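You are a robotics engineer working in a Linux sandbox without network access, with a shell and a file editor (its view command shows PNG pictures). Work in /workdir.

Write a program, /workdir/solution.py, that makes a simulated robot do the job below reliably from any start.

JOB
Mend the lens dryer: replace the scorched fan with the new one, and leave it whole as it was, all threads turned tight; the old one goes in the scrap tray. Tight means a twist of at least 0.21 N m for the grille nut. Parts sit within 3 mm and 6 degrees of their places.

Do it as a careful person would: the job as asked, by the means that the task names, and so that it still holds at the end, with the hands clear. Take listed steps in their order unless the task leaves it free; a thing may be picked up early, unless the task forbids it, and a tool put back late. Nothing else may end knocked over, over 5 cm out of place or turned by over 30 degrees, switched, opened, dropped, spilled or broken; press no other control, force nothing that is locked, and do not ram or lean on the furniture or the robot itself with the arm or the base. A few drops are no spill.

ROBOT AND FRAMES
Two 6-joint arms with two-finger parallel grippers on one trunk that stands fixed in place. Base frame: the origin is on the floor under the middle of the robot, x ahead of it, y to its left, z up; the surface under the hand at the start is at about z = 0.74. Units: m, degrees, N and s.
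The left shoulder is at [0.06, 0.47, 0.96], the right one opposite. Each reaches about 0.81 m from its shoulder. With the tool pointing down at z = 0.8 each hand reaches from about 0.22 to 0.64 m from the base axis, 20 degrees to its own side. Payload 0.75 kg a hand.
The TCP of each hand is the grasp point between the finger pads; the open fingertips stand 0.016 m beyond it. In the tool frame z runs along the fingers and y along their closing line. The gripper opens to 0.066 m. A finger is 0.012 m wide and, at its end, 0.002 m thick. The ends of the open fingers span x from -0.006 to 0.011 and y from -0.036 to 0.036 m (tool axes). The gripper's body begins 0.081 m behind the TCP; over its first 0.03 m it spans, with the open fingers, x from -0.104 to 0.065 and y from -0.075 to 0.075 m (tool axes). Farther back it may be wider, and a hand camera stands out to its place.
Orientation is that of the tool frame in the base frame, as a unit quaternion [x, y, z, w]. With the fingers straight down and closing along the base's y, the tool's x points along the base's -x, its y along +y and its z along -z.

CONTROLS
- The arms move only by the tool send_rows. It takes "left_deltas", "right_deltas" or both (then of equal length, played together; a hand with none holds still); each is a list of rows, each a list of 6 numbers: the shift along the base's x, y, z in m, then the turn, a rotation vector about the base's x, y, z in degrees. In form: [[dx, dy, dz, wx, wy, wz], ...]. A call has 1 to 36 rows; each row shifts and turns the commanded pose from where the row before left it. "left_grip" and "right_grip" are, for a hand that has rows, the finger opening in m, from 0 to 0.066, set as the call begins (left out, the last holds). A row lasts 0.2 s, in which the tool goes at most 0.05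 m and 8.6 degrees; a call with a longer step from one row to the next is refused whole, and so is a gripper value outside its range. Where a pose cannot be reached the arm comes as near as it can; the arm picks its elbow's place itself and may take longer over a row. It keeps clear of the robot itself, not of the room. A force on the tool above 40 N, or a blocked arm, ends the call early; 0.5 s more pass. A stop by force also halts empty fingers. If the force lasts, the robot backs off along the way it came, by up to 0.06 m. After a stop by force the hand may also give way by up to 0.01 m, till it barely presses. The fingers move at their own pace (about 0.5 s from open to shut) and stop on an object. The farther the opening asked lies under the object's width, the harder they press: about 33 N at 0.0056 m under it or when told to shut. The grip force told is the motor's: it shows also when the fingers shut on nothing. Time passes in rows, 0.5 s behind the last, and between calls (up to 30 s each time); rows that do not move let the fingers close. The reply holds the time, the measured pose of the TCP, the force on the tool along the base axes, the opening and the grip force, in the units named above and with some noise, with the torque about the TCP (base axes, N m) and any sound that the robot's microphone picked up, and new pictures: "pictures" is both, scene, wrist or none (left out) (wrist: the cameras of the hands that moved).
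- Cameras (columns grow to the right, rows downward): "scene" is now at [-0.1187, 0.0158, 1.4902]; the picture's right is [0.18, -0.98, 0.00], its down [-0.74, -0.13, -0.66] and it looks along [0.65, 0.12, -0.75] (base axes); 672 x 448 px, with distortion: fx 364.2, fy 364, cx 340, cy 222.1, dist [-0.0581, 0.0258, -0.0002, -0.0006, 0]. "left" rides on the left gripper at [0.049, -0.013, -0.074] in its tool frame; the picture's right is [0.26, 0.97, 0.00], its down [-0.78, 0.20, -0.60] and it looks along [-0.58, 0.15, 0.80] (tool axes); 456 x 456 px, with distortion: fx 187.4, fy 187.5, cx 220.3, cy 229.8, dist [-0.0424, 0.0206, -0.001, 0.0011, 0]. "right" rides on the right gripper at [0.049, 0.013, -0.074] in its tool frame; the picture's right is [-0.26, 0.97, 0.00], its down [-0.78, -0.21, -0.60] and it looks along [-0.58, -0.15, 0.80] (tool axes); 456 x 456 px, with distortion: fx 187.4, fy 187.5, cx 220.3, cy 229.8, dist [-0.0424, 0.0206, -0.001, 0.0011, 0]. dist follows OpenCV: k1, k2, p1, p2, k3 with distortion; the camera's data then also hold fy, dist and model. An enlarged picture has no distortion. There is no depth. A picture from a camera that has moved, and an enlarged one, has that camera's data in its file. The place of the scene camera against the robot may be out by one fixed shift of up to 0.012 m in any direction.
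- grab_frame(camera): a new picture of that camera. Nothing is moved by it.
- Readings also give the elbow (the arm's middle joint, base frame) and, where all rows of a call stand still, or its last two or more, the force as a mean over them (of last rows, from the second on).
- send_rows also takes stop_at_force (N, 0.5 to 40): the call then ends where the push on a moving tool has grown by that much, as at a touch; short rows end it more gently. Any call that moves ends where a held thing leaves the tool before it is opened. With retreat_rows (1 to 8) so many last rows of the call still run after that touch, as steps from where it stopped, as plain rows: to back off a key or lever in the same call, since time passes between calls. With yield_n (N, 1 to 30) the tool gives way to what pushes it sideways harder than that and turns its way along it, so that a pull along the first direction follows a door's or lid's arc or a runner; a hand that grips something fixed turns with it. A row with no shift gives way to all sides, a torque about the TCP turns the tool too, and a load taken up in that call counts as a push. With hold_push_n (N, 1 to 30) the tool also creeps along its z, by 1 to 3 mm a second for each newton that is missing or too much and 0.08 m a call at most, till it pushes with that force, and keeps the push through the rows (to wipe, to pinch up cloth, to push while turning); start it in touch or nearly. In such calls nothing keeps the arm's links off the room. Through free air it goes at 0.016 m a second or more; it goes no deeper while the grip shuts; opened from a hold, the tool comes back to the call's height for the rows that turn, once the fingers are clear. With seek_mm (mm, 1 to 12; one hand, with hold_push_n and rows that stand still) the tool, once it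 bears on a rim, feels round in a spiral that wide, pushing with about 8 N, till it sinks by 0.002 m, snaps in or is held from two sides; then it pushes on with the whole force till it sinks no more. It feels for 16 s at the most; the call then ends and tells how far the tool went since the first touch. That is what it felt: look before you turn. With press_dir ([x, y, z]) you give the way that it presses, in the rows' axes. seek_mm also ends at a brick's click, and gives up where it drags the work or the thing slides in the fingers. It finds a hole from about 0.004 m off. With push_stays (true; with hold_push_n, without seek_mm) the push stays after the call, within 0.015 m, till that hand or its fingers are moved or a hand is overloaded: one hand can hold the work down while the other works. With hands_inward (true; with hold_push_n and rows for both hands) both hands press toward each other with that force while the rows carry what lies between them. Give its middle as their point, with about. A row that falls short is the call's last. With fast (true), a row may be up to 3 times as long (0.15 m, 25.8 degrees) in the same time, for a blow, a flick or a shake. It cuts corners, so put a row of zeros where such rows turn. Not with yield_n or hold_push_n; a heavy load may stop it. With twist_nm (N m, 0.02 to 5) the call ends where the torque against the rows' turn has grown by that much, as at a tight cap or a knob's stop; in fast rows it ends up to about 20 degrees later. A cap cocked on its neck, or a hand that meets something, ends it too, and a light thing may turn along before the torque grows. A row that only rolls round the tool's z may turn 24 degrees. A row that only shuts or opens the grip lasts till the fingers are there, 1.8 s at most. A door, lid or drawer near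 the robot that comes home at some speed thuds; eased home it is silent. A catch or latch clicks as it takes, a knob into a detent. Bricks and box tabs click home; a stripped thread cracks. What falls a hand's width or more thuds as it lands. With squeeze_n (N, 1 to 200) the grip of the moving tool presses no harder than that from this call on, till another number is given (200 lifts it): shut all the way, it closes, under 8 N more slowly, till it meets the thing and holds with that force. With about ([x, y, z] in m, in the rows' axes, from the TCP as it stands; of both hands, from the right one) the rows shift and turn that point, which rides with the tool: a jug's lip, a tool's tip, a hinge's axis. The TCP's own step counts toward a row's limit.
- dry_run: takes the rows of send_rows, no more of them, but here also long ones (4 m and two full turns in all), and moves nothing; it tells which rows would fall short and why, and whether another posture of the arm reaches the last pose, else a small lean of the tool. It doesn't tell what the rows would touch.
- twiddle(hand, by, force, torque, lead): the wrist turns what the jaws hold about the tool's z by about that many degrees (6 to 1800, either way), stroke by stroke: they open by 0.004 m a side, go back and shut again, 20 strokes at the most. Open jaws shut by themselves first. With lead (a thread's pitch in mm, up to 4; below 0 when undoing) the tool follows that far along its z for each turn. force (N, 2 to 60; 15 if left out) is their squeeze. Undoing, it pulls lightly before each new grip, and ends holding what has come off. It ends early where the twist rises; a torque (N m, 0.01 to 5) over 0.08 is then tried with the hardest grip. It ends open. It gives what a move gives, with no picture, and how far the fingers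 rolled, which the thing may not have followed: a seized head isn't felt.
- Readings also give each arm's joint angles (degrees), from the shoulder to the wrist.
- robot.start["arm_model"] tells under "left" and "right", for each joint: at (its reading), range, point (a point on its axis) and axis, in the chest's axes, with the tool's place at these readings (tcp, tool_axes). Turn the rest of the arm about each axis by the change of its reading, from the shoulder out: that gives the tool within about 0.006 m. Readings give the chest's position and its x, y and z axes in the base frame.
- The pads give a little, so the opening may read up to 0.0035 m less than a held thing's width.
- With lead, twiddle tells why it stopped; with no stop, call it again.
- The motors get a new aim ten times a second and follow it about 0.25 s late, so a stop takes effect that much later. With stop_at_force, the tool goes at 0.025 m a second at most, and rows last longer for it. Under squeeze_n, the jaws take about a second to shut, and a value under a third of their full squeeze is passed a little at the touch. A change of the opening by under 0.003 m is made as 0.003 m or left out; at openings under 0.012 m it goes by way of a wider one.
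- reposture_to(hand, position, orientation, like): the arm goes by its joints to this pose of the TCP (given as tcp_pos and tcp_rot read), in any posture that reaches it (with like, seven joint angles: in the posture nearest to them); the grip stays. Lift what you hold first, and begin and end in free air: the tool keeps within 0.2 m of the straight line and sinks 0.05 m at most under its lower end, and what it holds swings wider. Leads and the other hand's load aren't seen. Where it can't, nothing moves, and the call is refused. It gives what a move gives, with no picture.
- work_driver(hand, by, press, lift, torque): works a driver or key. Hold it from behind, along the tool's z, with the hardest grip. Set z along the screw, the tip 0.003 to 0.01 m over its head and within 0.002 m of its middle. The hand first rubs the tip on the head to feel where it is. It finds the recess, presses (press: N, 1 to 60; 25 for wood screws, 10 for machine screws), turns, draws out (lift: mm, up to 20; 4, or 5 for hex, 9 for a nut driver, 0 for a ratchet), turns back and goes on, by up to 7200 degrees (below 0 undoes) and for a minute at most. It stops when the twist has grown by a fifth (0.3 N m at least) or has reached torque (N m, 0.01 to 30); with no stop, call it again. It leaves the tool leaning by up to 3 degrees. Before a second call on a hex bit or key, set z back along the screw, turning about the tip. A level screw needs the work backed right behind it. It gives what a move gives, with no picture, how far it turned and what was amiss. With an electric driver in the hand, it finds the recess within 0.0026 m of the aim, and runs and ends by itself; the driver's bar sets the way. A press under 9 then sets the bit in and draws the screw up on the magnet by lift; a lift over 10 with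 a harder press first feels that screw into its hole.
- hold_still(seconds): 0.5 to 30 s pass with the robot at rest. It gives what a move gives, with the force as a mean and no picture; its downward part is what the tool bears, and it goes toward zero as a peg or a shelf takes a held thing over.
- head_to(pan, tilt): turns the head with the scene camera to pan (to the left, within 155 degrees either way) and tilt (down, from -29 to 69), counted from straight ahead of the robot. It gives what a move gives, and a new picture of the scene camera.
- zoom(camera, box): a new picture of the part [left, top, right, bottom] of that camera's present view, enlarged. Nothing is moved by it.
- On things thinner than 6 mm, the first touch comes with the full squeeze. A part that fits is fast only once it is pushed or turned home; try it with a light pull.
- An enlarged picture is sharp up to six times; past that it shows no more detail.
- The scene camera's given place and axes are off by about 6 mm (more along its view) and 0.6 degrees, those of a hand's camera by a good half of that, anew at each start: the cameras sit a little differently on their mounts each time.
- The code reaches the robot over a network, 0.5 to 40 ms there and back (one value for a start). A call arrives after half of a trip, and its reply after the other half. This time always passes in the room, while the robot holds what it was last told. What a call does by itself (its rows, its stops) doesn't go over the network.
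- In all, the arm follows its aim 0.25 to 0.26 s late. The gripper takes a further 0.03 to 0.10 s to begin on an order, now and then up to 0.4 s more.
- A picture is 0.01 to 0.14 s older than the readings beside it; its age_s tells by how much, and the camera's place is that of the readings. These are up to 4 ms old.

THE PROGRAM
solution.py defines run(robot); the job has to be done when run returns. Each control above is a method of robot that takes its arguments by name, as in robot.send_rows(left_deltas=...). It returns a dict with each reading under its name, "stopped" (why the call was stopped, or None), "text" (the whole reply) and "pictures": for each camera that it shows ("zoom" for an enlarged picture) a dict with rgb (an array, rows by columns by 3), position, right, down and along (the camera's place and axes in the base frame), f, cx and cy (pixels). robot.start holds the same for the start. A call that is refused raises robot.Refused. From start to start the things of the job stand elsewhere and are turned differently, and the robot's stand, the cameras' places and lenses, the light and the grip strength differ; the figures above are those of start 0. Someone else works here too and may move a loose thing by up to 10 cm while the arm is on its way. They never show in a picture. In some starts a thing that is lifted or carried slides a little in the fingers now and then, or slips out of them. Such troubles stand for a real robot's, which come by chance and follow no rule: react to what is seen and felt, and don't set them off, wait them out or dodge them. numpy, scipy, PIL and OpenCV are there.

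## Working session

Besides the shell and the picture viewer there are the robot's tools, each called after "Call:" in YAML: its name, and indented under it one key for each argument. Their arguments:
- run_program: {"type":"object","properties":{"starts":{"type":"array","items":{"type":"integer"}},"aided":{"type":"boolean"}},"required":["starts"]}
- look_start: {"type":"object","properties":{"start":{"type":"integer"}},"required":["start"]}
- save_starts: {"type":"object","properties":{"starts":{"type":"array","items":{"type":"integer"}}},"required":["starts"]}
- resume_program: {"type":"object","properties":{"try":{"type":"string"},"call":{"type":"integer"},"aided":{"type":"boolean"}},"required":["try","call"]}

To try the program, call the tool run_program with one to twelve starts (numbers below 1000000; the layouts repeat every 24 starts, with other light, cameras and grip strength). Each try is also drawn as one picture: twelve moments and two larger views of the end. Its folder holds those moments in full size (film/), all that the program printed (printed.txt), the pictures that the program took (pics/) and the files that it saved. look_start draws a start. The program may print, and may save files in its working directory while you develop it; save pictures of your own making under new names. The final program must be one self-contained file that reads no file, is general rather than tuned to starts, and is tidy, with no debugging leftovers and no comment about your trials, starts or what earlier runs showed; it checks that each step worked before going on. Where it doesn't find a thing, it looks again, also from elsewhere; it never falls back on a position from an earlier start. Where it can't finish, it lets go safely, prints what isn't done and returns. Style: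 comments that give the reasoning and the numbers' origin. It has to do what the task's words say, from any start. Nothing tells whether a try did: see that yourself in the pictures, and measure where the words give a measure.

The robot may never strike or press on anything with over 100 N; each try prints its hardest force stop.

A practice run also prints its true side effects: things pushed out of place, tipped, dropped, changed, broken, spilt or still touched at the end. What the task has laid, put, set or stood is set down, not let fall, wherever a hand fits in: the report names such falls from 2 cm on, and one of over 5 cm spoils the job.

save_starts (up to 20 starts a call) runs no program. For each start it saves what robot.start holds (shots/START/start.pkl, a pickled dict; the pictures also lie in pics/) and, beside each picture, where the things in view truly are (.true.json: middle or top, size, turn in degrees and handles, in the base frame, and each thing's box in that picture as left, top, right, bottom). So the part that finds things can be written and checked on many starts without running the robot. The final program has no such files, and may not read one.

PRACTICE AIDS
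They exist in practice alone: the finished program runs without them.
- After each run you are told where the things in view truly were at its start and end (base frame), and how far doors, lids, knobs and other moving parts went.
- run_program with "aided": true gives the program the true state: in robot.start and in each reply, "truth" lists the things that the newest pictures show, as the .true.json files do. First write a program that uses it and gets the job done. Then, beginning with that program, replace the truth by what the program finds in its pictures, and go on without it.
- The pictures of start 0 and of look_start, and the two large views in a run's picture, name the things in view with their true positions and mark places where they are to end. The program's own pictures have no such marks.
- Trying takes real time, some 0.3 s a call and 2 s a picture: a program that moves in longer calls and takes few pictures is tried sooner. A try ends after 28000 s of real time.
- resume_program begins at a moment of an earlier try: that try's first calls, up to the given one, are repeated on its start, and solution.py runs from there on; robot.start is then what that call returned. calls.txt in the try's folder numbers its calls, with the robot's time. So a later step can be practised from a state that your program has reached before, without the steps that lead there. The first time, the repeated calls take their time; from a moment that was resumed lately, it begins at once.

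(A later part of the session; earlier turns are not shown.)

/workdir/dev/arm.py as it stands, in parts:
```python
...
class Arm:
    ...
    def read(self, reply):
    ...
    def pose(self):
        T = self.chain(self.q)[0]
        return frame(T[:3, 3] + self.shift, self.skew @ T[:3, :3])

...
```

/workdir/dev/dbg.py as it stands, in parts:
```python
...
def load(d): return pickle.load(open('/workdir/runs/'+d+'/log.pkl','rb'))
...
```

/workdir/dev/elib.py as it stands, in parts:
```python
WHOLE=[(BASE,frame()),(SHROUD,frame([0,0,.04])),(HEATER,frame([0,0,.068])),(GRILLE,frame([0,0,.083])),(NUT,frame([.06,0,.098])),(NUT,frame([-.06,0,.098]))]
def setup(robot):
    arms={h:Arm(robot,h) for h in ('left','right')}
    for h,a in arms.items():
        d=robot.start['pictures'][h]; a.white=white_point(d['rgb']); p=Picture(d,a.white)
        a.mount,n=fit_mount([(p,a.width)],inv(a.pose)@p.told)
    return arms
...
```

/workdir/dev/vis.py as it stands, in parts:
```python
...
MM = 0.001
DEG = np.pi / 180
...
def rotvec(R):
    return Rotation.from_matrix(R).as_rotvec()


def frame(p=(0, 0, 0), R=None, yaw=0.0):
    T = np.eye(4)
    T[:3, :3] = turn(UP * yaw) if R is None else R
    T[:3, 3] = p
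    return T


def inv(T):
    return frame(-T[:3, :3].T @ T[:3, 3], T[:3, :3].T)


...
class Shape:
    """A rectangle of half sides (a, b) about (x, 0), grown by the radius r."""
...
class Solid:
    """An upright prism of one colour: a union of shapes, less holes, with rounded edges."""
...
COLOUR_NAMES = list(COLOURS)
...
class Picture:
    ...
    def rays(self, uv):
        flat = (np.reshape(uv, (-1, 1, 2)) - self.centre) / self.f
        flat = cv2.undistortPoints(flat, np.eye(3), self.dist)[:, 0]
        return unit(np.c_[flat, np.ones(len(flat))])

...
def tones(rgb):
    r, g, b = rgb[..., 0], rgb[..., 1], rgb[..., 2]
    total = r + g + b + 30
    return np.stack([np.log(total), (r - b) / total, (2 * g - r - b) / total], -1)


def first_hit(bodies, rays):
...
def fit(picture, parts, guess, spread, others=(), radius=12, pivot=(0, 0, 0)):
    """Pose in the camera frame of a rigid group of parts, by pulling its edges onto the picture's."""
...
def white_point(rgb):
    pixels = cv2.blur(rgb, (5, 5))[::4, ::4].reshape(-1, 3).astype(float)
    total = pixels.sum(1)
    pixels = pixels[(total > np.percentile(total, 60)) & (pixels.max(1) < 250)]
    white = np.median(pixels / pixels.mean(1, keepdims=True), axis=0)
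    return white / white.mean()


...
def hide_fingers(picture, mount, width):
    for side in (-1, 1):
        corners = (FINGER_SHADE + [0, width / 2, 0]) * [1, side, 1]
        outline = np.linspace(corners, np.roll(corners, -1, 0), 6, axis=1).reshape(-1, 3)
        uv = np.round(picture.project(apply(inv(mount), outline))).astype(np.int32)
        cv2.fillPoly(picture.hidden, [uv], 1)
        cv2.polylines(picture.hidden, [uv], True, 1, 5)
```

View /workdir/dev/m.png

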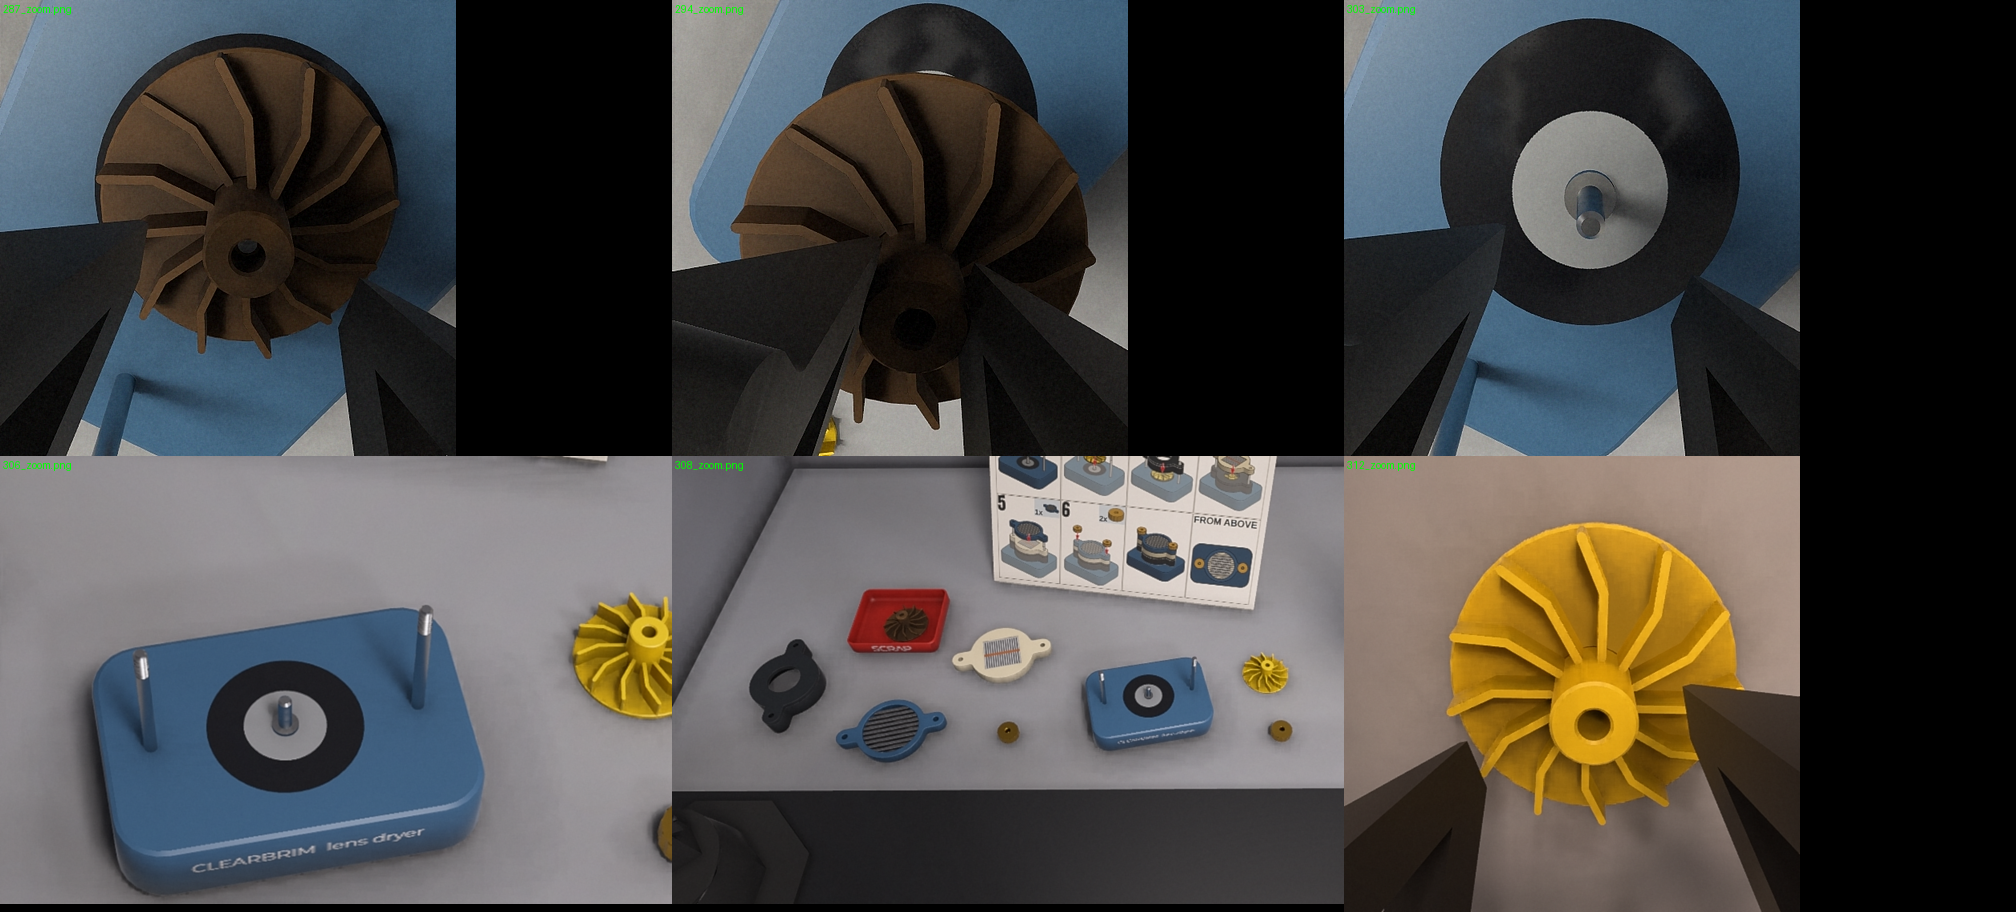

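```bash
cd /workdir/dev; cat > off.py <<'EOF'
import glob,sys
exec(open('/workdir/dev/vis.py').read()+open('/workdir/dev/arm.py').read()+open('/workdir/dev/devlib.py').read()+open('/workdir/dev/elib.py').read())
from dbg import *
def arms_at(d,n,L):
    class Rb: start=L[n][2]
    S=pickle.loads(pickle.load(open('/workdir/runs/%s/snap.pkl'%d,'rb'))[n])
    m=n
    while 'left_tcp_pos' not in L[m][2] or 'right_tcp_pos' not in L[m][2]: m-=1
    for k,x in S.items():
        if isinstance(x,tuple):
            a=Arm.__new__(Arm); a.__dict__.update(x[1]); a.read(L[m][2]); S[k]=a
    return S
EOF
cat > a9.py <<'EOF'
from off import *
d='017_start5'; L=load(d)
Z=[i for i,(n,k,o) in enumerate(L) if n=='zoom']; print(Z, list(L[Z[0]][2].keys()))
def onplane(p,cam,uv,z):
    r=p.rays(np.array(uv,float))@cam[:3,:3].T; return cam[:3,3]+r*((z-cam[2,3])/r[:,2:])
def circ(P):
    c=np.linalg.lstsq(np.c_[2*P[:,:2],np.ones(len(P))],(P[:,:2]**2).sum(1),rcond=None)[0]; return c[:2]/MM,round(np.sqrt(c[2]+c[:2]@c[:2])/MM,2)
def blob(mask,uv):
    n,l=cv2.connectedComponents(mask.astype(np.uint8)); cs,_=cv2.findContours((l==l[uv[1],uv[0]]).astype(np.uint8),cv2.RETR_EXTERNAL,cv2.CHAIN_APPROX_NONE); return cv2.convexHull(cs[0])[:,0].astype(float)
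i=Z[3]; A=arms_at(d,i,L)['L']; p=Picture(L[i][2]['pictures']['zoom'],A.white); cam=A.pose@A.mount
print(np.array(L[i][2]['pictures']['zoom']['along'])*100,cam[:3,2]*100)
cam=cam@inv(Picture(L[i-1][2]['pictures']['left']).told)@p.told
print('disc',circ(onplane(p,cam,blob(p.smooth.sum(-1)>260,(200,160)),.78)))
print('ring',circ(onplane(p,cam,[(246,18),(96,172),(396,172),(246,325)],.78)))
print('collar',circ(onplane(p,cam,[(246,170),(220,196),(272,196)],.7815)))
for z in (.795,.798,.8,.802): print('tip',z,circ(onplane(p,cam,[(246,239),(232,224),(260,224)],z)))
i=Z[-1]; A=arms_at(d,i,L)['R']; p=Picture(L[i][2]['pictures']['zoom'],A.white); cam=A.pose@A.mount@inv(Picture(L[i-1][2]['pictures']['right']).told)@p.told
for z in (.741,.743): print('fan',circ(onplane(p,cam,[(250,66),(105,212),(393,212),(228,349)],z)))
print('hub',circ(onplane(p,cam,[(250,226),(206,266),(294,266),(250,309)],.765)))
print('bore',circ(onplane(p,cam,[(250,253),(234,267),(266,267),(250,282)],.764)))
EOF
python3 a9.py
cat > a10.py <<'EOF'
from off import *; import json
FANM=[Solid("yellow",0,3,[Shape(32)])]
TRAYM=[Solid("red",0,24,[Shape(10,a=54,b=44)])]
S={}
def collect(p,bodies,tag):
    v,u=np.mgrid[0:p.height,0:p.width]; uv=np.c_[u.ravel(),v.ravel()].astype(float)
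    dep,c=first_hit(bodies,p.rays(uv)); c=c.reshape(u.shape)
    near=cv2.dilate((c>0).astype(np.uint8),np.ones((15,15)))>0
    for k,n in enumerate(COLOUR_NAMES):
        m=(cv2.erode((c==k).astype(np.uint8),np.ones((5,5)))>0)&(p.hidden==0)&near
        if m.sum()>30: S.setdefault(n,[]).append(np.percentile(p.tones[m],[10,50,90],axis=0))
for d in ('005_start13','006_start23','006_start5','007_start1','007_start12'):
    L=load(d); s=L[0][2]; B=[t for t in s['truth'] if t['name']=='dryer base'][0]; W=frame(B['centre'][:2]+[0.74],yaw=B['yaw']*DEG)
    class Rb: start=s
    arms=setup(Rb)
    for h in arms:
        ps=[o for n,k,o in L[1:] if h in o.get('pictures',{})]
        for o in ps[:: max(1,len(ps)//3)]:
            A=arms[h]; A.read(o); p=Picture(o['pictures'][h],A.white); hide_fingers(p,A.mount,A.width)
            f=fit(p,WHOLE,inv(A.pose@A.mount)@W,[.02]*3+[.06]*3,radius=40,pivot=np.array([0,0,.08]))
            if f.share>.6: collect(p,[(x,f.T@T) for x,T in WHOLE],d)
np.set_printoptions(precision=2)
for n,v in S.items():
    v=np.array(v); print(n,len(v))
    for j in range(3): print('   p10',np.percentile(v[:,0,j],[5,50]),'med',np.percentile(v[:,1,j],[5,50,95]),'p90',np.percentile(v[:,2,j],[50,95]))
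EOF
python3 a10.py
```

```text
[238, 241, 248, 256, 259, 261, 265] ['stopped', 'text', '2.94 times; it has an f, cx and cy of its own', 'truth', 'pictures']
[ 45.9 -44.2 -77.0] [ 42.4 -42.4 -80.0]
disc (array([338.8,  11.8]), np.float64(18.38))
ring (array([339.0,  11.9]), np.float64(35.17))
collar (array([338.7,  12.1]), np.float64(6.11))
tip 0.795 (array([340.0,  10.7]), np.float64(3.06))
tip 0.798 (array([339.2,  11.4]), np.float64(2.98))
tip 0.8 (array([338.6,  12.0]), np.float64(2.93))
tip 0.802 (array([338.1,  12.5]), np.float64(2.88))
fan (array([ 398.8, -158.0]), np.float64(33.81))
fan (array([ 398.2, -158.4]), np.float64(33.28))
hub (array([ 398.3, -158.3]), np.float64(8.92))
bore (array([ 398.4, -158.3]), np.float64(3.2))
table 15
   p10 [4.82 5.43] med [5.88 6.07 6.21] p90 [6.19 6.32]
   p10 [-0.02 -0.01] med [-0.00 -0.00  0.00] p90 [0.01 0.35]
   p10 [-0.35 -0.01] med [-0.00 -0.00  0.00] p90 [0.00 0.01]
blue 15
   p10 [4.71 5.05] med [5.17 5.58 5.80] p90 [5.81 5.93]
   p10 [-0.21 -0.20] med [-0.20 -0.18 -0.16] p90 [-0.15 -0.09]
   p10 [-0.02 -0.01] med [-0.00  0.00  0.01] p90 [0.01 0.01]
brass 15
   p10 [4.65 5.11] med [5.04 5.39 5.63] p90 [5.52 5.76]
   p10 [0.12 0.23] med [0.26 0.30 0.32] p90 [0.33 0.36]
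   p10 [0.03 0.08] med [0.07 0.11 0.12] p90 [0.13 0.13]
steel 14
   p10 [4.83 5.15] med [5.35 5.47 6.12] p90 [5.71 6.20]
   p10 [-0.02 -0.01] med [-0.01 -0.00  0.01] p90 [0.03 0.05]
   p10 [-0.02 -0.01] med [-0.00 -0.00  0.01] p90 [0.01 0.01]
black 13
   p10 [3.88 4.36] med [4.36 4.68 5.10] p90 [4.90 5.22]
   p10 [-0.13 -0.10] med [-0.10 -0.06 -0.04] p90 [-0.03 -0.01]
   p10 [-0.05 -0.02] med [-0.01 -0.01 -0.00] p90 [0.01 0.02]
cream 11
   p10 [5.31 5.66] med [5.65 6.09 6.31] p90 [6.27 6.40]
   p10 [0.04 0.06] med [0.06 0.06 0.06] p90 [0.07 0.07]
   p10 [0.01 0.02] med [0.02 0.03 0.03] p90 [0.03 0.03]
```

```bash
cd /workdir/dev; cat > a9b.py <<'EOF'
from off import *
d='017_start5'; L=load(d); np.set_printoptions(precision=2)
Z=[i for i,(n,k,o) in enumerate(L) if n=='zoom']
def onplane(p,cam,uv,z):
    r=p.rays(np.array(uv,float))@cam[:3,:3].T; return cam[:3,3]+r*((z-cam[2,3])/r[:,2:])
i=Z[-1]; A=arms_at(d,i,L)['R']; p=Picture(L[i][2]['pictures']['zoom'],A.white); D=inv(Picture(L[i-1][2]['pictures']['right']).told)@p.told; print(D[:3,3]*1000,rotvec(D[:3,:3])/DEG)
cam=A.pose@A.mount
for z in (.746,.75,.754,.758): print(z,np.linalg.norm(onplane(p,cam,[(257,367),(194,368),(322,349),(237,78),(259,205)],z)[:,:2]-[.3983,-.1583],axis=1)*1000)
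def st(p,name,box):
    t=p.tones[box[1]:box[3],box[0]:box[2]].reshape(-1,3); print(name,np.percentile(t,[5,50,95],axis=0).T.ravel())
st(p,'yellow',(150,110,340,300)); st(p,'table',(20,20,120,100)); st(p,'bore',(242,260,258,276))
A=arms_at(d,Z[1],L)['L']
p=Picture(L[Z[1]][2]['pictures']['zoom'],A.white); st(p,'brown',(150,90,350,290)); st(p,'blue',(50,60,100,110)); st(p,'ring',(225,36,270,43))
p=Picture(L[Z[2]][2]['pictures']['zoom'],A.white); st(p,'brown',(130,120,350,210))
p=Picture(L[Z[3]][2]['pictures']['zoom'],A.white); st(p,'ring',(160,50,320,100)); st(p,'disc',(200,130,290,160)); st(p,'blue',(50,60,100,110))
w=white_point(L[Z[5]][2]['pictures']['zoom']['rgb']); print(w)
p=Picture(L[Z[5]][2]['pictures']['zoom'],w); st(p,'table',(300,290,600,320)); st(p,'red',(195,145,215,180)); st(p,'brown',(222,160,246,180)); st(p,'shroud',(120,235,140,248)); st(p,'cream',(305,214,335,220)); st(p,'paper',(380,10,400,30)); st(p,'nut',(329,270,343,283)); st(p,'yellow',(580,205,608,230)); st(p,'deck',(300,360,600,420)); st(p,'blue',(505,235,530,255))
EOF
python3 a9b.py
```

```text
[0.00 0.00 0.00] [0.00 0.00 0.00]
0.746 [36.58 39.62 36.37 31.76  7.20]
0.75 [33.89 36.96 33.90 32.23  8.40]
0.754 [31.19 34.31 31.45 32.71  9.63]
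0.758 [28.50 31.67 29.02 33.18 10.87]
yellow [5.19 5.75 6.10 0.37 0.41 0.48 0.19 0.23 0.27]
table [ 6.07  6.09  6.11  0.00  0.01  0.01 -0.00  0.00  0.01]
bore [4.57 5.14 5.27 0.39 0.43 0.46 0.15 0.22 0.23]
brown [ 3.71  4.84  5.41  0.07  0.16  0.21 -0.06 -0.01  0.01]
blue [ 5.96  6.02  6.07 -0.12 -0.11 -0.10 -0.01  0.00  0.01]
ring [ 4.57  4.66  4.74 -0.04 -0.02 -0.01 -0.04 -0.02  0.01]
brown [ 3.75  5.03  5.39  0.09  0.15  0.19 -0.06 -0.01  0.01]
ring [ 4.57  4.74  5.15 -0.04 -0.02  0.00 -0.04 -0.02  0.01]
disc [ 6.03  6.10  6.17 -0.01 -0.01 -0.00 -0.00  0.00  0.01]
blue [ 6.02  6.06  6.10 -0.13 -0.12 -0.11 -0.01  0.00  0.01]
[1.01 0.98 1.00]
table [ 5.87  6.07  6.22 -0.00 -0.00  0.00 -0.00 -0.00  0.00]
red [ 5.22  5.37  5.43  0.41  0.51  0.52 -0.47 -0.46 -0.32]
brown [ 4.67  4.90  5.26  0.18  0.20  0.23 -0.03 -0.02 -0.01]
shroud [ 4.84  4.94  5.03 -0.03 -0.02 -0.02 -0.01 -0.00  0.01]
cream [5.79 6.39 6.40 0.06 0.07 0.07 0.03 0.03 0.03]
paper [ 5.43  6.31  6.46 -0.14  0.02  0.03  0.00  0.01  0.02]
nut [4.97 5.30 5.41 0.28 0.32 0.35 0.07 0.11 0.12]
yellow [5.43 5.80 6.20 0.34 0.42 0.48 0.21 0.24 0.26]
deck [ 4.95  5.20  5.33 -0.01  0.00  0.01 -0.01 -0.01  0.00]
blue [ 5.73  5.79  5.80 -0.20 -0.20 -0.20  0.01  0.01  0.02]
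```

```bash
cd /workdir/dev && ls -la && cat vis.py
```

```text
total 11272
drwxr-xr-x 2 agent agent    4096 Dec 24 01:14 .
drwxr-xr-x 8 agent agent    4096 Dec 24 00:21 ..
-rw-r--r-- 1 agent agent   10305 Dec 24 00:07 006_start23.pkl
-rw-r--r-- 1 agent agent   10305 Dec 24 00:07 006_start5.pkl
-rw-r--r-- 1 agent agent     589 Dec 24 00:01 a1.py
-rw-r--r-- 1 agent agent    1464 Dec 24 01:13 a10.py
-rw-r--r-- 1 agent agent    1104 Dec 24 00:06 a2.py
-rw-r--r-- 1 agent agent    1273 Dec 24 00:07 a3.py
-rw-r--r-- 1 agent agent    3002 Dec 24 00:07 a4.py
-rw-r--r-- 1 agent agent    1830 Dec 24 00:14 a5.py
-rw-r--r-- 1 agent agent     536 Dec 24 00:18 a6.py
-rw-r--r-- 1 agent agent   32852 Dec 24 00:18 a7.pkl
-rw-r--r-- 1 agent agent    1695 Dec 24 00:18 a7.py
-rw-r--r-- 1 agent agent    1964 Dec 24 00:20 a8.py
-rw-r--r-- 1 agent agent    1606 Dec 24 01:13 a9.py
-rw-r--r-- 1 agent agent    1652 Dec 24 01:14 a9b.py
-rw-r--r-- 1 agent agent    8831 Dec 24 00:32 arm.py
-rwxr-xr-x 1 agent agent     117 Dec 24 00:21 build.sh
-rw-r--r-- 1 agent agent     904 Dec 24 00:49 calls.py
-rw-r--r-- 1 agent agent    2029 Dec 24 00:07 dbg.py
-rw-r--r-- 1 agent agent    2389 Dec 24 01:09 devlib.py
-rw-r--r-- 1 agent agent    1170 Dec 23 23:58 e1.py
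-rw-r--r-- 1 agent agent    1339 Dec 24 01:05 e10.py
-rw-r--r-- 1 agent agent    1327 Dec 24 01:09 e11.py
-rw-r--r-- 1 agent agent    1595 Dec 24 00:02 e2.py
-rw-r--r-- 1 agent agent    1944 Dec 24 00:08 e3.py
-rw-r--r-- 1 agent agent    1438 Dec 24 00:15 e4.py
-rw-r--r-- 1 agent agent    1744 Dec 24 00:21 e5.py
-rw-r--r-- 1 agent agent    1210 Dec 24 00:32 e6.py
-rw-r--r-- 1 agent agent    1126 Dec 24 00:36 e7.py
-rw-r--r-- 1 agent agent     949 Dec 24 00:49 e8.py
-rw-r--r-- 1 agent agent    1278 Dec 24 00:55 e9.py
-rw-r--r-- 1 agent agent    2521 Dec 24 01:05 elib.py
-rw-r--r-- 1 agent agent    1540 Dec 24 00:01 kin.py
-rw-r--r-- 1 agent agent 1767935 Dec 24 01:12 m.png
-rw-r--r-- 1 agent agent     571 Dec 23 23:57 mont.py
-rw-r--r-- 1 agent agent     549 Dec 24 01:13 off.py
-rw-r--r-- 1 agent agent 2362647 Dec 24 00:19 sc0.png
-rw-r--r-- 1 agent agent 2383968 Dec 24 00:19 sc1.png
-rw-r--r-- 1 agent agent 2313366 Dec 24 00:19 sc2.png
-rw-r--r-- 1 agent agent 2471496 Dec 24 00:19 sc3.png
-rw-r--r-- 1 agent agent     854 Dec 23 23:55 summ.py
-rw-r--r-- 1 agent agent   19360 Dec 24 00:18 vis.py
-rw-r--r-- 1 agent agent    1986 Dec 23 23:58 xlib.py
import cv2
import numpy as np
from scipy.optimize import least_squares
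from scipy.spatial.transform import Rotation

MM = 0.001
DEG = np.pi / 180
UP = np.array([0.0, 0.0, 1.0])


def turn(rotvec):
    return cv2.Rodrigues(np.asarray(rotvec, float))[0]


def rotvec(R):
    return Rotation.from_matrix(R).as_rotvec()


def frame(p=(0, 0, 0), R=None, yaw=0.0):
    T = np.eye(4)
    T[:3, :3] = turn(UP * yaw) if R is None else R
    T[:3, 3] = p
    return T


def inv(T):
    return frame(-T[:3, :3].T @ T[:3, 3], T[:3, :3].T)


def apply(T, P):
    return np.asarray(P, float) @ T[:3, :3].T + T[:3, 3]


def unit(v):
    return v / np.maximum(np.linalg.norm(v, axis=-1, keepdims=True), 1e-12)


class Shape:
    """A rectangle of half sides (a, b) about (x, 0), grown by the radius r."""

    def __init__(self, r, a=0.0, b=0.0, x=0.0):
        self.r, self.a, self.b, self.x = r * MM, a * MM, b * MM, x * MM

    def distance(self, P):
        d = np.abs(P[:, :2] - [self.x, 0]) - [self.a, self.b]
        return np.linalg.norm(np.maximum(d, 0), axis=1) + np.minimum(d.max(1), 0) - self.r

    def outline(self):
        length = 2 * np.pi * self.r + 4 * (self.a + self.b)
        step = np.clip(length / 130, 0.8 * MM, 3 * MM)
        corners = np.array([[1, 1], [-1, 1], [-1, -1], [1, -1], [1, 1]]) * [self.a, self.b]
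        points, normals = [], []
        for k in range(4):
            n = max(2, round(self.r * np.pi / 2 / step))
            m = round(np.linalg.norm(corners[k + 1] - corners[k]) / step)
            angles = np.r_[k + (np.arange(n) + 0.5) / n, np.full(m, k + 1)] * np.pi / 2
            along = np.r_[np.zeros(n), (np.arange(m) + 0.5) / max(m, 1)]
            normals.append(np.c_[np.cos(angles), np.sin(angles)])
            points.append(corners[k] + np.outer(along, corners[k + 1] - corners[k]))
        normals = np.vstack(normals)
        return np.vstack(points) + self.r * normals + [self.x, 0], normals

    def crossing(self, origin, rays):
        """Ray lengths at which the rays enter and leave the upright prism over the shape."""
        o, d = origin[:2] - [self.x, 0], rays[:, :2] + 1e-12
        enter, leave = np.full(len(d), np.inf), np.full(len(d), -np.inf)
        spans = []
        for corner in {(i * self.a, j * self.b) for i in (-1, 1) for j in (-1, 1)}:
            e = o - corner
            dd, de = (d * d).sum(1), d @ e
            root = de * de - dd * (e @ e - self.r ** 2)
            half = np.sign(root) * np.sqrt(np.abs(root))
            spans.append(((-de - half) / dd, (-de + half) / dd))
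        for half in ([self.a + self.r, self.b], [self.a, self.b + self.r]):
            if min(half) > 0:
                t0, t1 = (-np.array(half) - o) / d, (np.array(half) - o) / d
                spans.append((np.minimum(t0, t1).max(1), np.maximum(t0, t1).min(1)))
        for t0, t1 in spans:
            enter = np.where(t0 < t1, np.minimum(enter, t0), enter)
            leave = np.where(t0 < t1, np.maximum(leave, t1), leave)
        return enter, leave


class Solid:
    """An upright prism of one colour: a union of shapes, less holes, with rounded edges."""

    def __init__(self, colour, z0, z1, shapes, holes=(), edge=0.0, sharp=True):
        self.colour, self.z0, self.z1 = COLOUR_NAMES.index(colour), z0 * MM, z1 * MM
        self.shapes, self.holes, self.edge = shapes, holes, edge * MM
        self.rims = []
        for shape in shapes if sharp else ():
            P, N = shape.outline()
            free = np.ones(len(P), bool)
            for other in shapes:
                if other is not shape:
                    free &= other.distance(P) > 3 * MM
            self.rims.append((P, N, free))
        for hole in holes if sharp else ():
            P, N = hole.outline()
            self.rims.append((P, -N, np.ones(len(P), bool)))

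    def contour(self, eye):
        """Points of the outline as seen from the eye, with the surface normals there."""
        points, normals = [np.zeros((0, 3))], [np.zeros((0, 3))]
        tags = [np.zeros(0, int)]
        for k, (P, N, free) in enumerate(self.rims):
            N = np.c_[N, np.zeros(len(N))]
            for z, sign in ((self.z1 - self.edge, 1), (self.z0 + self.edge, -1)):
                core = np.c_[P, np.full(len(P), z)] - self.edge * N
                side, face = ((eye - core) * N).sum(1), sign * (eye[2] - z)
                grazed = free & (side * face < 0)
                normal = unit(abs(face) * N + np.outer(np.abs(side), sign * UP))[grazed]
                points.append(core[grazed] + self.edge * normal)
                normals.append(normal)
                tags.append(np.full(len(normal), 3 * k + (sign < 0)))
            side = ((eye[:2] - P) * N[:, :2]).sum(1)
            count = int((self.z1 - self.z0 - 2 * self.edge) / (1.2 * MM))
            if k < len(self.shapes) and count:
                for i in np.flatnonzero(free & (side * np.roll(side, -1) < 0)):
                    i = min(i, (i + 1) % len(P), key=lambda j: abs(side[j]))
                    z = np.linspace(self.z0 + self.edge, self.z1 - self.edge, count + 2)[1:-1]
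                    points.append(np.c_[np.tile(P[i], (count, 1)), z])
                    normals.append(np.tile(N[i], (count, 1)))
                    tags.append(np.full(count, 3 * k + 2))
        self.tags = np.concatenate(tags)
        return np.vstack(points), np.vstack(normals)

    def depth(self, eye, rays):
        """Ray lengths to the first hit; rounding takes 0.55 of its radius off a sharp edge."""
        t0 = (self.z0 + 0.55 * self.edge - eye[2]) / (rays[:, 2] + 1e-12)
        t1 = (self.z1 - 0.55 * self.edge - eye[2]) / (rays[:, 2] + 1e-12)
        holes = [hole.crossing(eye, rays) for hole in self.holes]
        best = np.full(len(rays), np.inf)
        for shape in self.shapes:
            enter, leave = shape.crossing(eye, rays)
            enter, leave = np.maximum(enter, np.minimum(t0, t1)), np.minimum(leave, np.maximum(t0, t1))
            for h0, h1 in holes:
                enter = np.where((h0 < enter) & (enter < h1), h1, enter)
            best = np.where((enter < leave) & (enter > 0), np.minimum(best, enter), best)
        return best


# log brightness, red-blue and green chroma, each with its spread
COLOURS = {
    "table": ((0.0, 0.0, 0.0), (0.3, 0.035, 0.04)),
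    "blue": ((-0.45, -0.23, 0.0), (0.3, 0.075, 0.06)),
    "cream": ((0.15, 0.07, 0.03), (0.3, 0.045, 0.05)),
    "black": ((-1.3, -0.02, 0.0), (0.35, 0.07, 0.07)),
    "brass": ((-0.6, 0.34, 0.12), (0.4, 0.11, 0.09)),
    "yellow": ((-0.3, 0.42, 0.25), (0.45, 0.1, 0.1)),
    "steel": ((-0.5, 0.0, 0.0), (0.55, 0.06, 0.05)),
    "red": ((-0.8, 0.5, -0.5), (0.35, 0.15, 0.15)),
    "finger": ((-1.4, 0.0, 0.0), (0.4, 0.06, 0.06)),
}
COLOUR_NAMES = list(COLOURS)
COLOUR_MEAN, COLOUR_SPREAD = np.array(list(COLOURS.values())).transpose(1, 0, 2)

PLATE = [Shape(46), Shape(12, a=60)]
EYES = [Shape(3.6, x=-60), Shape(3.6, x=60)]
BASE = [Solid("blue", 3, 40, [Shape(20, a=62, b=36)], edge=3),
        Solid("steel", 40, 111, [Shape(3, x=-60)], edge=1),
        Solid("steel", 40, 111, [Shape(3, x=60)], edge=1)]
SHROUD = [Solid("black", 0, 28, PLATE, [Shape(22)] + EYES, edge=1)]
HEATER = [Solid("cream", 0, 15, PLATE, [Shape(0.5, a=24, b=24)] + EYES, edge=1),
          Solid("steel", 2, 13, [Shape(0.5, a=24, b=24)], sharp=False)]
GRILLE = [Solid("blue", 0, 15, PLATE, [Shape(37)] + EYES, edge=1.5),
          Solid("steel", 2, 10, [Shape(37)], sharp=False)]
NUT = [Solid("brass", 3, 15, [Shape(14.2)], edge=0.6), Solid("brass", 0, 3, [Shape(9)], sharp=False)]


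class Picture:
    def __init__(self, data, white=(1, 1, 1)):
        self.rgb = data["rgb"]
        self.height, self.width = self.rgb.shape[:2]
        self.f = np.array([data["f"], data.get("fy", data["f"])])
        self.centre = np.array([data["cx"], data["cy"]])
        self.dist = np.array(data.get("dist", np.zeros(5)), float)
        axes = np.array([data["right"], data["down"], data["along"]]).T
        self.told = frame(data["position"], Rotation.from_matrix(axes).as_matrix())
        self.smooth = cv2.GaussianBlur(self.rgb.astype(np.float32) / np.float32(white), (0, 0), 0.7)
        self.tones = tones(self.smooth)
        self.hidden = np.zeros((self.height, self.width), np.uint8)

    def project(self, P):
        x, y = (P[..., :2] / np.maximum(P[..., 2:], 1e-3)).T
        k1, k2, p1, p2, k3 = self.dist
        r2 = np.minimum(x * x + y * y, 4.0)
        gain = 1 + r2 * (k1 + r2 * (k2 + r2 * k3))
        return np.array([x * gain + 2 * p1 * x * y + p2 * (r2 + 2 * x * x),
                         y * gain + p1 * (r2 + 2 * y * y) + 2 * p2 * x * y]).T * self.f + self.centre

    def rays(self, uv):
        flat = (np.reshape(uv, (-1, 1, 2)) - self.centre) / self.f
        flat = cv2.undistortPoints(flat, np.eye(3), self.dist)[:, 0]
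        return unit(np.c_[flat, np.ones(len(flat))])

    def sample(self, image, uv):
        return cv2.remap(image, uv.astype(np.float32), None, cv2.INTER_LINEAR,
                         borderMode=cv2.BORDER_REPLICATE)

    def shows(self, uv):
        inside = ((uv > 2) & (uv < [self.width - 3, self.height - 3])).all(-1)
        u, v = np.where(inside[..., None], uv + 0.5, 0).astype(int).T
        return inside & (self.hidden[v, u].T == 0)


def tones(rgb):
    r, g, b = rgb[..., 0], rgb[..., 1], rgb[..., 2]
    total = r + g + b + 30
    return np.stack([np.log(total), (r - b) / total, (2 * g - r - b) / total], -1)


def first_hit(bodies, rays):
    depth, colour = np.full(len(rays), np.inf), np.zeros(len(rays), int)
    for solids, T in bodies:
        eye, local = inv(T)[:3, 3], rays @ T[:3, :3]
        for solid in solids:
            d = solid.depth(eye, local)
            colour[d < depth] = solid.colour
            depth = np.minimum(depth, d)
    return depth, colour


class Edges:
    """The colour edges that some bodies should show in a picture; poses are in the camera frame."""

    def __init__(self, picture, bodies, others):
        P, N, inner, tags = [], [], [], []
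        for i, (solids, T) in enumerate(bodies):
            for j, solid in enumerate(solids):
                points, normals = solid.contour(inv(T)[:3, 3])
                P.append(apply(T, points))
                N.append(normals @ T[:3, :3].T)
                inner.append(np.full(len(points), solid.colour))
                tags.append(solid.tags + 100 * j + 1000 * i)
        P, N, inner, tags = np.vstack(P), np.vstack(N), np.concatenate(inner), np.concatenate(tags)
        reach = np.linalg.norm(P, axis=1)
        aside = N * np.maximum(0.6 * MM, 2 * reach / picture.f[0])[:, None]
        d_in, c_in = first_hit(bodies + others, unit(P - aside))
        _, outer = first_hit(bodies + others, unit(P + aside))
        _, beyond = first_hit(bodies + others, unit(P + 1.8 * aside))
        uv = picture.project(P)
        keep = ((c_in == inner) & (outer != inner) & (outer == beyond) & (d_in > reach - 12 * MM)
                & (P[:, 2] > 0.02) & picture.shows(uv))
        along = unit(picture.project(P + 1e-4 * np.cross(unit(P), N)) - uv)
        normal = np.c_[along[:, 1], -along[:, 0]]
        self.P, self.uv, self.normal = P[keep], uv[keep], normal[keep]
        self.inner, self.outer, self.tags = inner[keep], outer[keep], tags[keep]

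    def likeness(self, inside, outside):
        """How well tones on the two sides (edges by candidates by 3) suit each edge, from 0 to 1."""
        m0, m1 = COLOUR_MEAN[self.inner, None], COLOUR_MEAN[self.outer, None]
        s0, s1 = COLOUR_SPREAD[self.inner, None], COLOUR_SPREAD[self.outer, None]
        both = np.hypot(s0, s1)
        step, due = (outside - inside) / both, (m1 - m0) / both
        misfit = ((((inside - m0) / s0)[..., 1:] ** 2).sum(-1) + (((outside - m1) / s1)[..., 1:] ** 2).sum(-1)
                  + (step - due)[..., 0] ** 2)
        contrast = np.clip(2 * (step * due).sum(-1) / (due * due).sum(-1) - 0.4, 0, 1)
        return contrast * np.exp(-0.5 * np.maximum(misfit - 5, 0) / 2)

    def best_shift(self, picture, radius):
        step = max(2.0, radius / 14)
        grid = np.arange(-radius, radius + 1, step)
        shifts = np.stack(np.meshgrid(grid, grid), -1).reshape(-1, 2)
        aside = (1.5 + 0.7 * step) * self.normal
        score = self.likeness(picture.sample(picture.tones, (self.uv - aside)[:, None] + shifts),
                              picture.sample(picture.tones, (self.uv + aside)[:, None] + shifts)).mean(0)
        best = np.argmax(score * (1 - 0.15 * (shifts ** 2).sum(1) / radius ** 2))
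        return shifts[best], score[best]

    def measure(self, picture, radius):
        """Each edge's offset along its normal in pixels, and how surely it was found."""
        s = np.arange(-radius - 3, radius + 4)
        line = self.uv[:, None] + s[:, None] * self.normal[:, None]
        rgb = picture.sample(picture.smooth, line)
        tone = tones(rgb)
        likeness = self.likeness(tone[:, :-6], tone[:, 6:])
        free = picture.shows(line)
        likeness *= free[:, :-6] & free[:, 6:]
        jump = rgb[:, 6:] - rgb[:, :-6]
        slope = ((rgb[:, 4:-2] - rgb[:, 2:-4]) * unit(jump)).sum(-1)
        score = likeness * np.sqrt(np.maximum(slope, 0)) * (1 - 0.4 * (s[3:-3] / radius) ** 2)
        rows, k = np.arange(len(rgb)), score.argmax(1)
        window = rgb[rows[:, None], k[:, None] + np.arange(7)]
        rise = np.diff((window * unit(jump[rows, k])[:, None]).sum(-1), axis=1)
        rise = np.maximum(rise - 0.25 * rise.max(1, keepdims=True), 1e-9)
        offset = s[k + 3] + (rise * (np.arange(6) - 2.5)).sum(1) / rise.sum(1)
        return offset, likeness[rows, k] * (slope[rows, k] > 4)


class Fit:
    pass


def fit(picture, parts, guess, spread, others=(), radius=12, pivot=(0, 0, 0)):
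    """Pose in the camera frame of a rigid group of parts, by pulling its edges onto the picture's."""
    others = list(others)
    result = Fit()
    prior = np.diag(1 / np.asarray(spread, float) ** 2) if np.ndim(spread) == 1 else np.linalg.inv(spread)
    T = guess.copy()
    result.T, result.share, result.count, result.cov = T, 0.0, 0, np.linalg.inv(prior)
    for stage, reach in enumerate(([0] if radius > 12 else []) + [12, 8, 5, 3, 3][(radius < 8) * 2:]):
        edges = Edges(picture, [(solids, T @ place) for solids, place in parts], others)
        if len(edges.P) < 8:
            return result
        if reach:
            offset, sure = edges.measure(picture, reach)
        else:
            offset, sure = edges.normal @ edges.best_shift(picture, radius)[0], np.ones(len(edges.P))
        local = apply(inv(T), edges.P)
        scale = max(0.7, reach / 4) if reach else 6.0
        for _ in range(4):
            P = apply(T, local)
            uv = picture.project(P)
            miss = offset - ((uv - edges.uv) * edges.normal).sum(1)
            pull = np.stack([((picture.project(P + 1e-5 * axis) - uv) * edges.normal).sum(1) / 1e-5
                             for axis in guess[:3, :3].T], 1)
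            arm = (P - apply(T, pivot)) @ guess[:3, :3]
            J = np.c_[pull, np.cross(arm, pull)]
            weight = sure / (2.5 * scale) ** 2
            if reach:
                weight = weight / (1 + (miss / (scale * (3 if _ == 0 else 1.5))) ** 2) ** 2
            away = np.r_[(apply(T, pivot) - apply(guess, pivot)) @ guess[:3, :3],
                         rotvec(guess[:3, :3].T @ T[:3, :3])]
            H = J.T @ (J * weight[:, None]) + prior
            d = np.linalg.solve(H, J.T @ (weight * miss) - prior @ away)
            R = turn(guess[:3, :3] @ d[3:]) @ T[:3, :3]
            T = frame(apply(T, pivot) + guess[:3, :3] @ d[:3] - R @ pivot, R)
    good = (sure > 0.3) & (np.abs(miss) < 1.5)
    result.T, result.share, result.count, result.cov = T, good.mean(), good.sum(), np.linalg.inv(H)
    result.edges, result.miss, result.sure, result.good = edges, miss, sure, good
    return result


def white_point(rgb):
    pixels = cv2.blur(rgb, (5, 5))[::4, ::4].reshape(-1, 3).astype(float)
    total = pixels.sum(1)
    pixels = pixels[(total > np.percentile(total, 60)) & (pixels.max(1) < 250)]
    white = np.median(pixels / pixels.mean(1, keepdims=True), axis=0)
    return white / white.mean()


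FINGER = np.array([[15.73, 17.65, -20], [8.61, 1.96, 16], [8.61, -0.1, 16], [-1.23, -0.1, 16], [-21.6, 5.59, -40]]) * MM


def finger_edges(width):
    points, ahead, sides = [], [], []
    for side in (-1, 1):
        corners = (FINGER + [0, width / 2, 0]) * [1, side, 1]
        for a, b, count in ((0, 1, 24), (2, 3, 8), (3, 4, 32)):
            share = np.linspace(0.1, 0.9, count)[:, None]
            points.append(corners[a] + share * (corners[b] - corners[a]))
            ahead.append(points[-1] + 0.01 * side * (corners[b] - corners[a]))
    return np.vstack(points), np.vstack(ahead)


def fit_mount(shots, told):
    """The camera's pose in the tool frame, from the dark fingers' outline in (picture, opening) shots."""
    def seen(picture, width, mount):
        uv, ahead = (picture.project(apply(inv(mount), P)) for P in finger_edges(width))
        along = unit(ahead - uv)
        return uv, np.c_[-along[:, 1], along[:, 0]]

    picture, width = shots[0]
    grid = np.arange(-12, 12.1, 1.2) * MM
    shifts = np.stack(np.meshgrid(grid, grid, grid), -1).reshape(-1, 3)
    P = apply(inv(told), finger_edges(width)[0][::2, None] - shifts)
    uv, normal = picture.project(P), 2.5 * seen(picture, width, told)[1][::2, None]
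    light = picture.tones[..., 0]
    score = np.clip(picture.sample(light, uv + normal) - picture.sample(light, uv - normal), 0, 0.8).mean(0)
    x = np.r_[shifts[score.argmax()], np.zeros(3)]
    mount = lambda x: frame(told[:3, 3] + x[:3], turn(x[3:]) @ told[:3, :3])
    for reach in (8, 4, 3):
        found = []
        for picture, width in shots:
            uv, normal = seen(picture, width, mount(x))
            s = np.arange(-reach - 2, reach + 3)
            light = picture.sample(picture.smooth, uv[:, None] + s[:, None] * normal[:, None]).sum(-1)
            rise = light[:, 2:] - light[:, :-2]
            rows, k = np.arange(len(uv)), rise[:, 1:-1].argmax(1) + 1
            a, b, c = rise[rows, k - 1], rise[rows, k], rise[rows, k + 1]
            offset = s[k + 1] + np.clip((a - c) / (2 * (a - 2 * b + c) - 1e-6), -1, 1)
            found.append((uv + offset[:, None] * normal, normal, (b > 40) & picture.shows(uv)))

        def misses(x):
            out = [((seen(*shot, mount(x))[0] - uv) * normal).sum(1)[ok] for shot, (uv, normal, ok) in zip(shots, found)]
            return np.concatenate(out + [x[:3] / (4 * MM), x[3:] / (0.35 * DEG)])
        result = least_squares(misses, x, loss="cauchy", x_scale=MM)
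        x = result.x
    return mount(x), (np.abs(result.fun) < 1).sum()


FINGER_SHADE = np.vstack([np.array([[-23, 9, -68], [20, 60, -75], [34, 60, -48], [34, 22, -48], [20, 12, -30]]) * MM, FINGER,
                          np.array([[-26, 6, -52]]) * MM])


def hide_fingers(picture, mount, width):
    for side in (-1, 1):
        corners = (FINGER_SHADE + [0, width / 2, 0]) * [1, side, 1]
        outline = np.linspace(corners, np.roll(corners, -1, 0), 6, axis=1).reshape(-1, 3)
        uv = np.round(picture.project(apply(inv(mount), outline))).astype(np.int32)
        cv2.fillPoly(picture.hidden, [uv], 1)
        cv2.polylines(picture.hidden, [uv], True, 1, 5)
```

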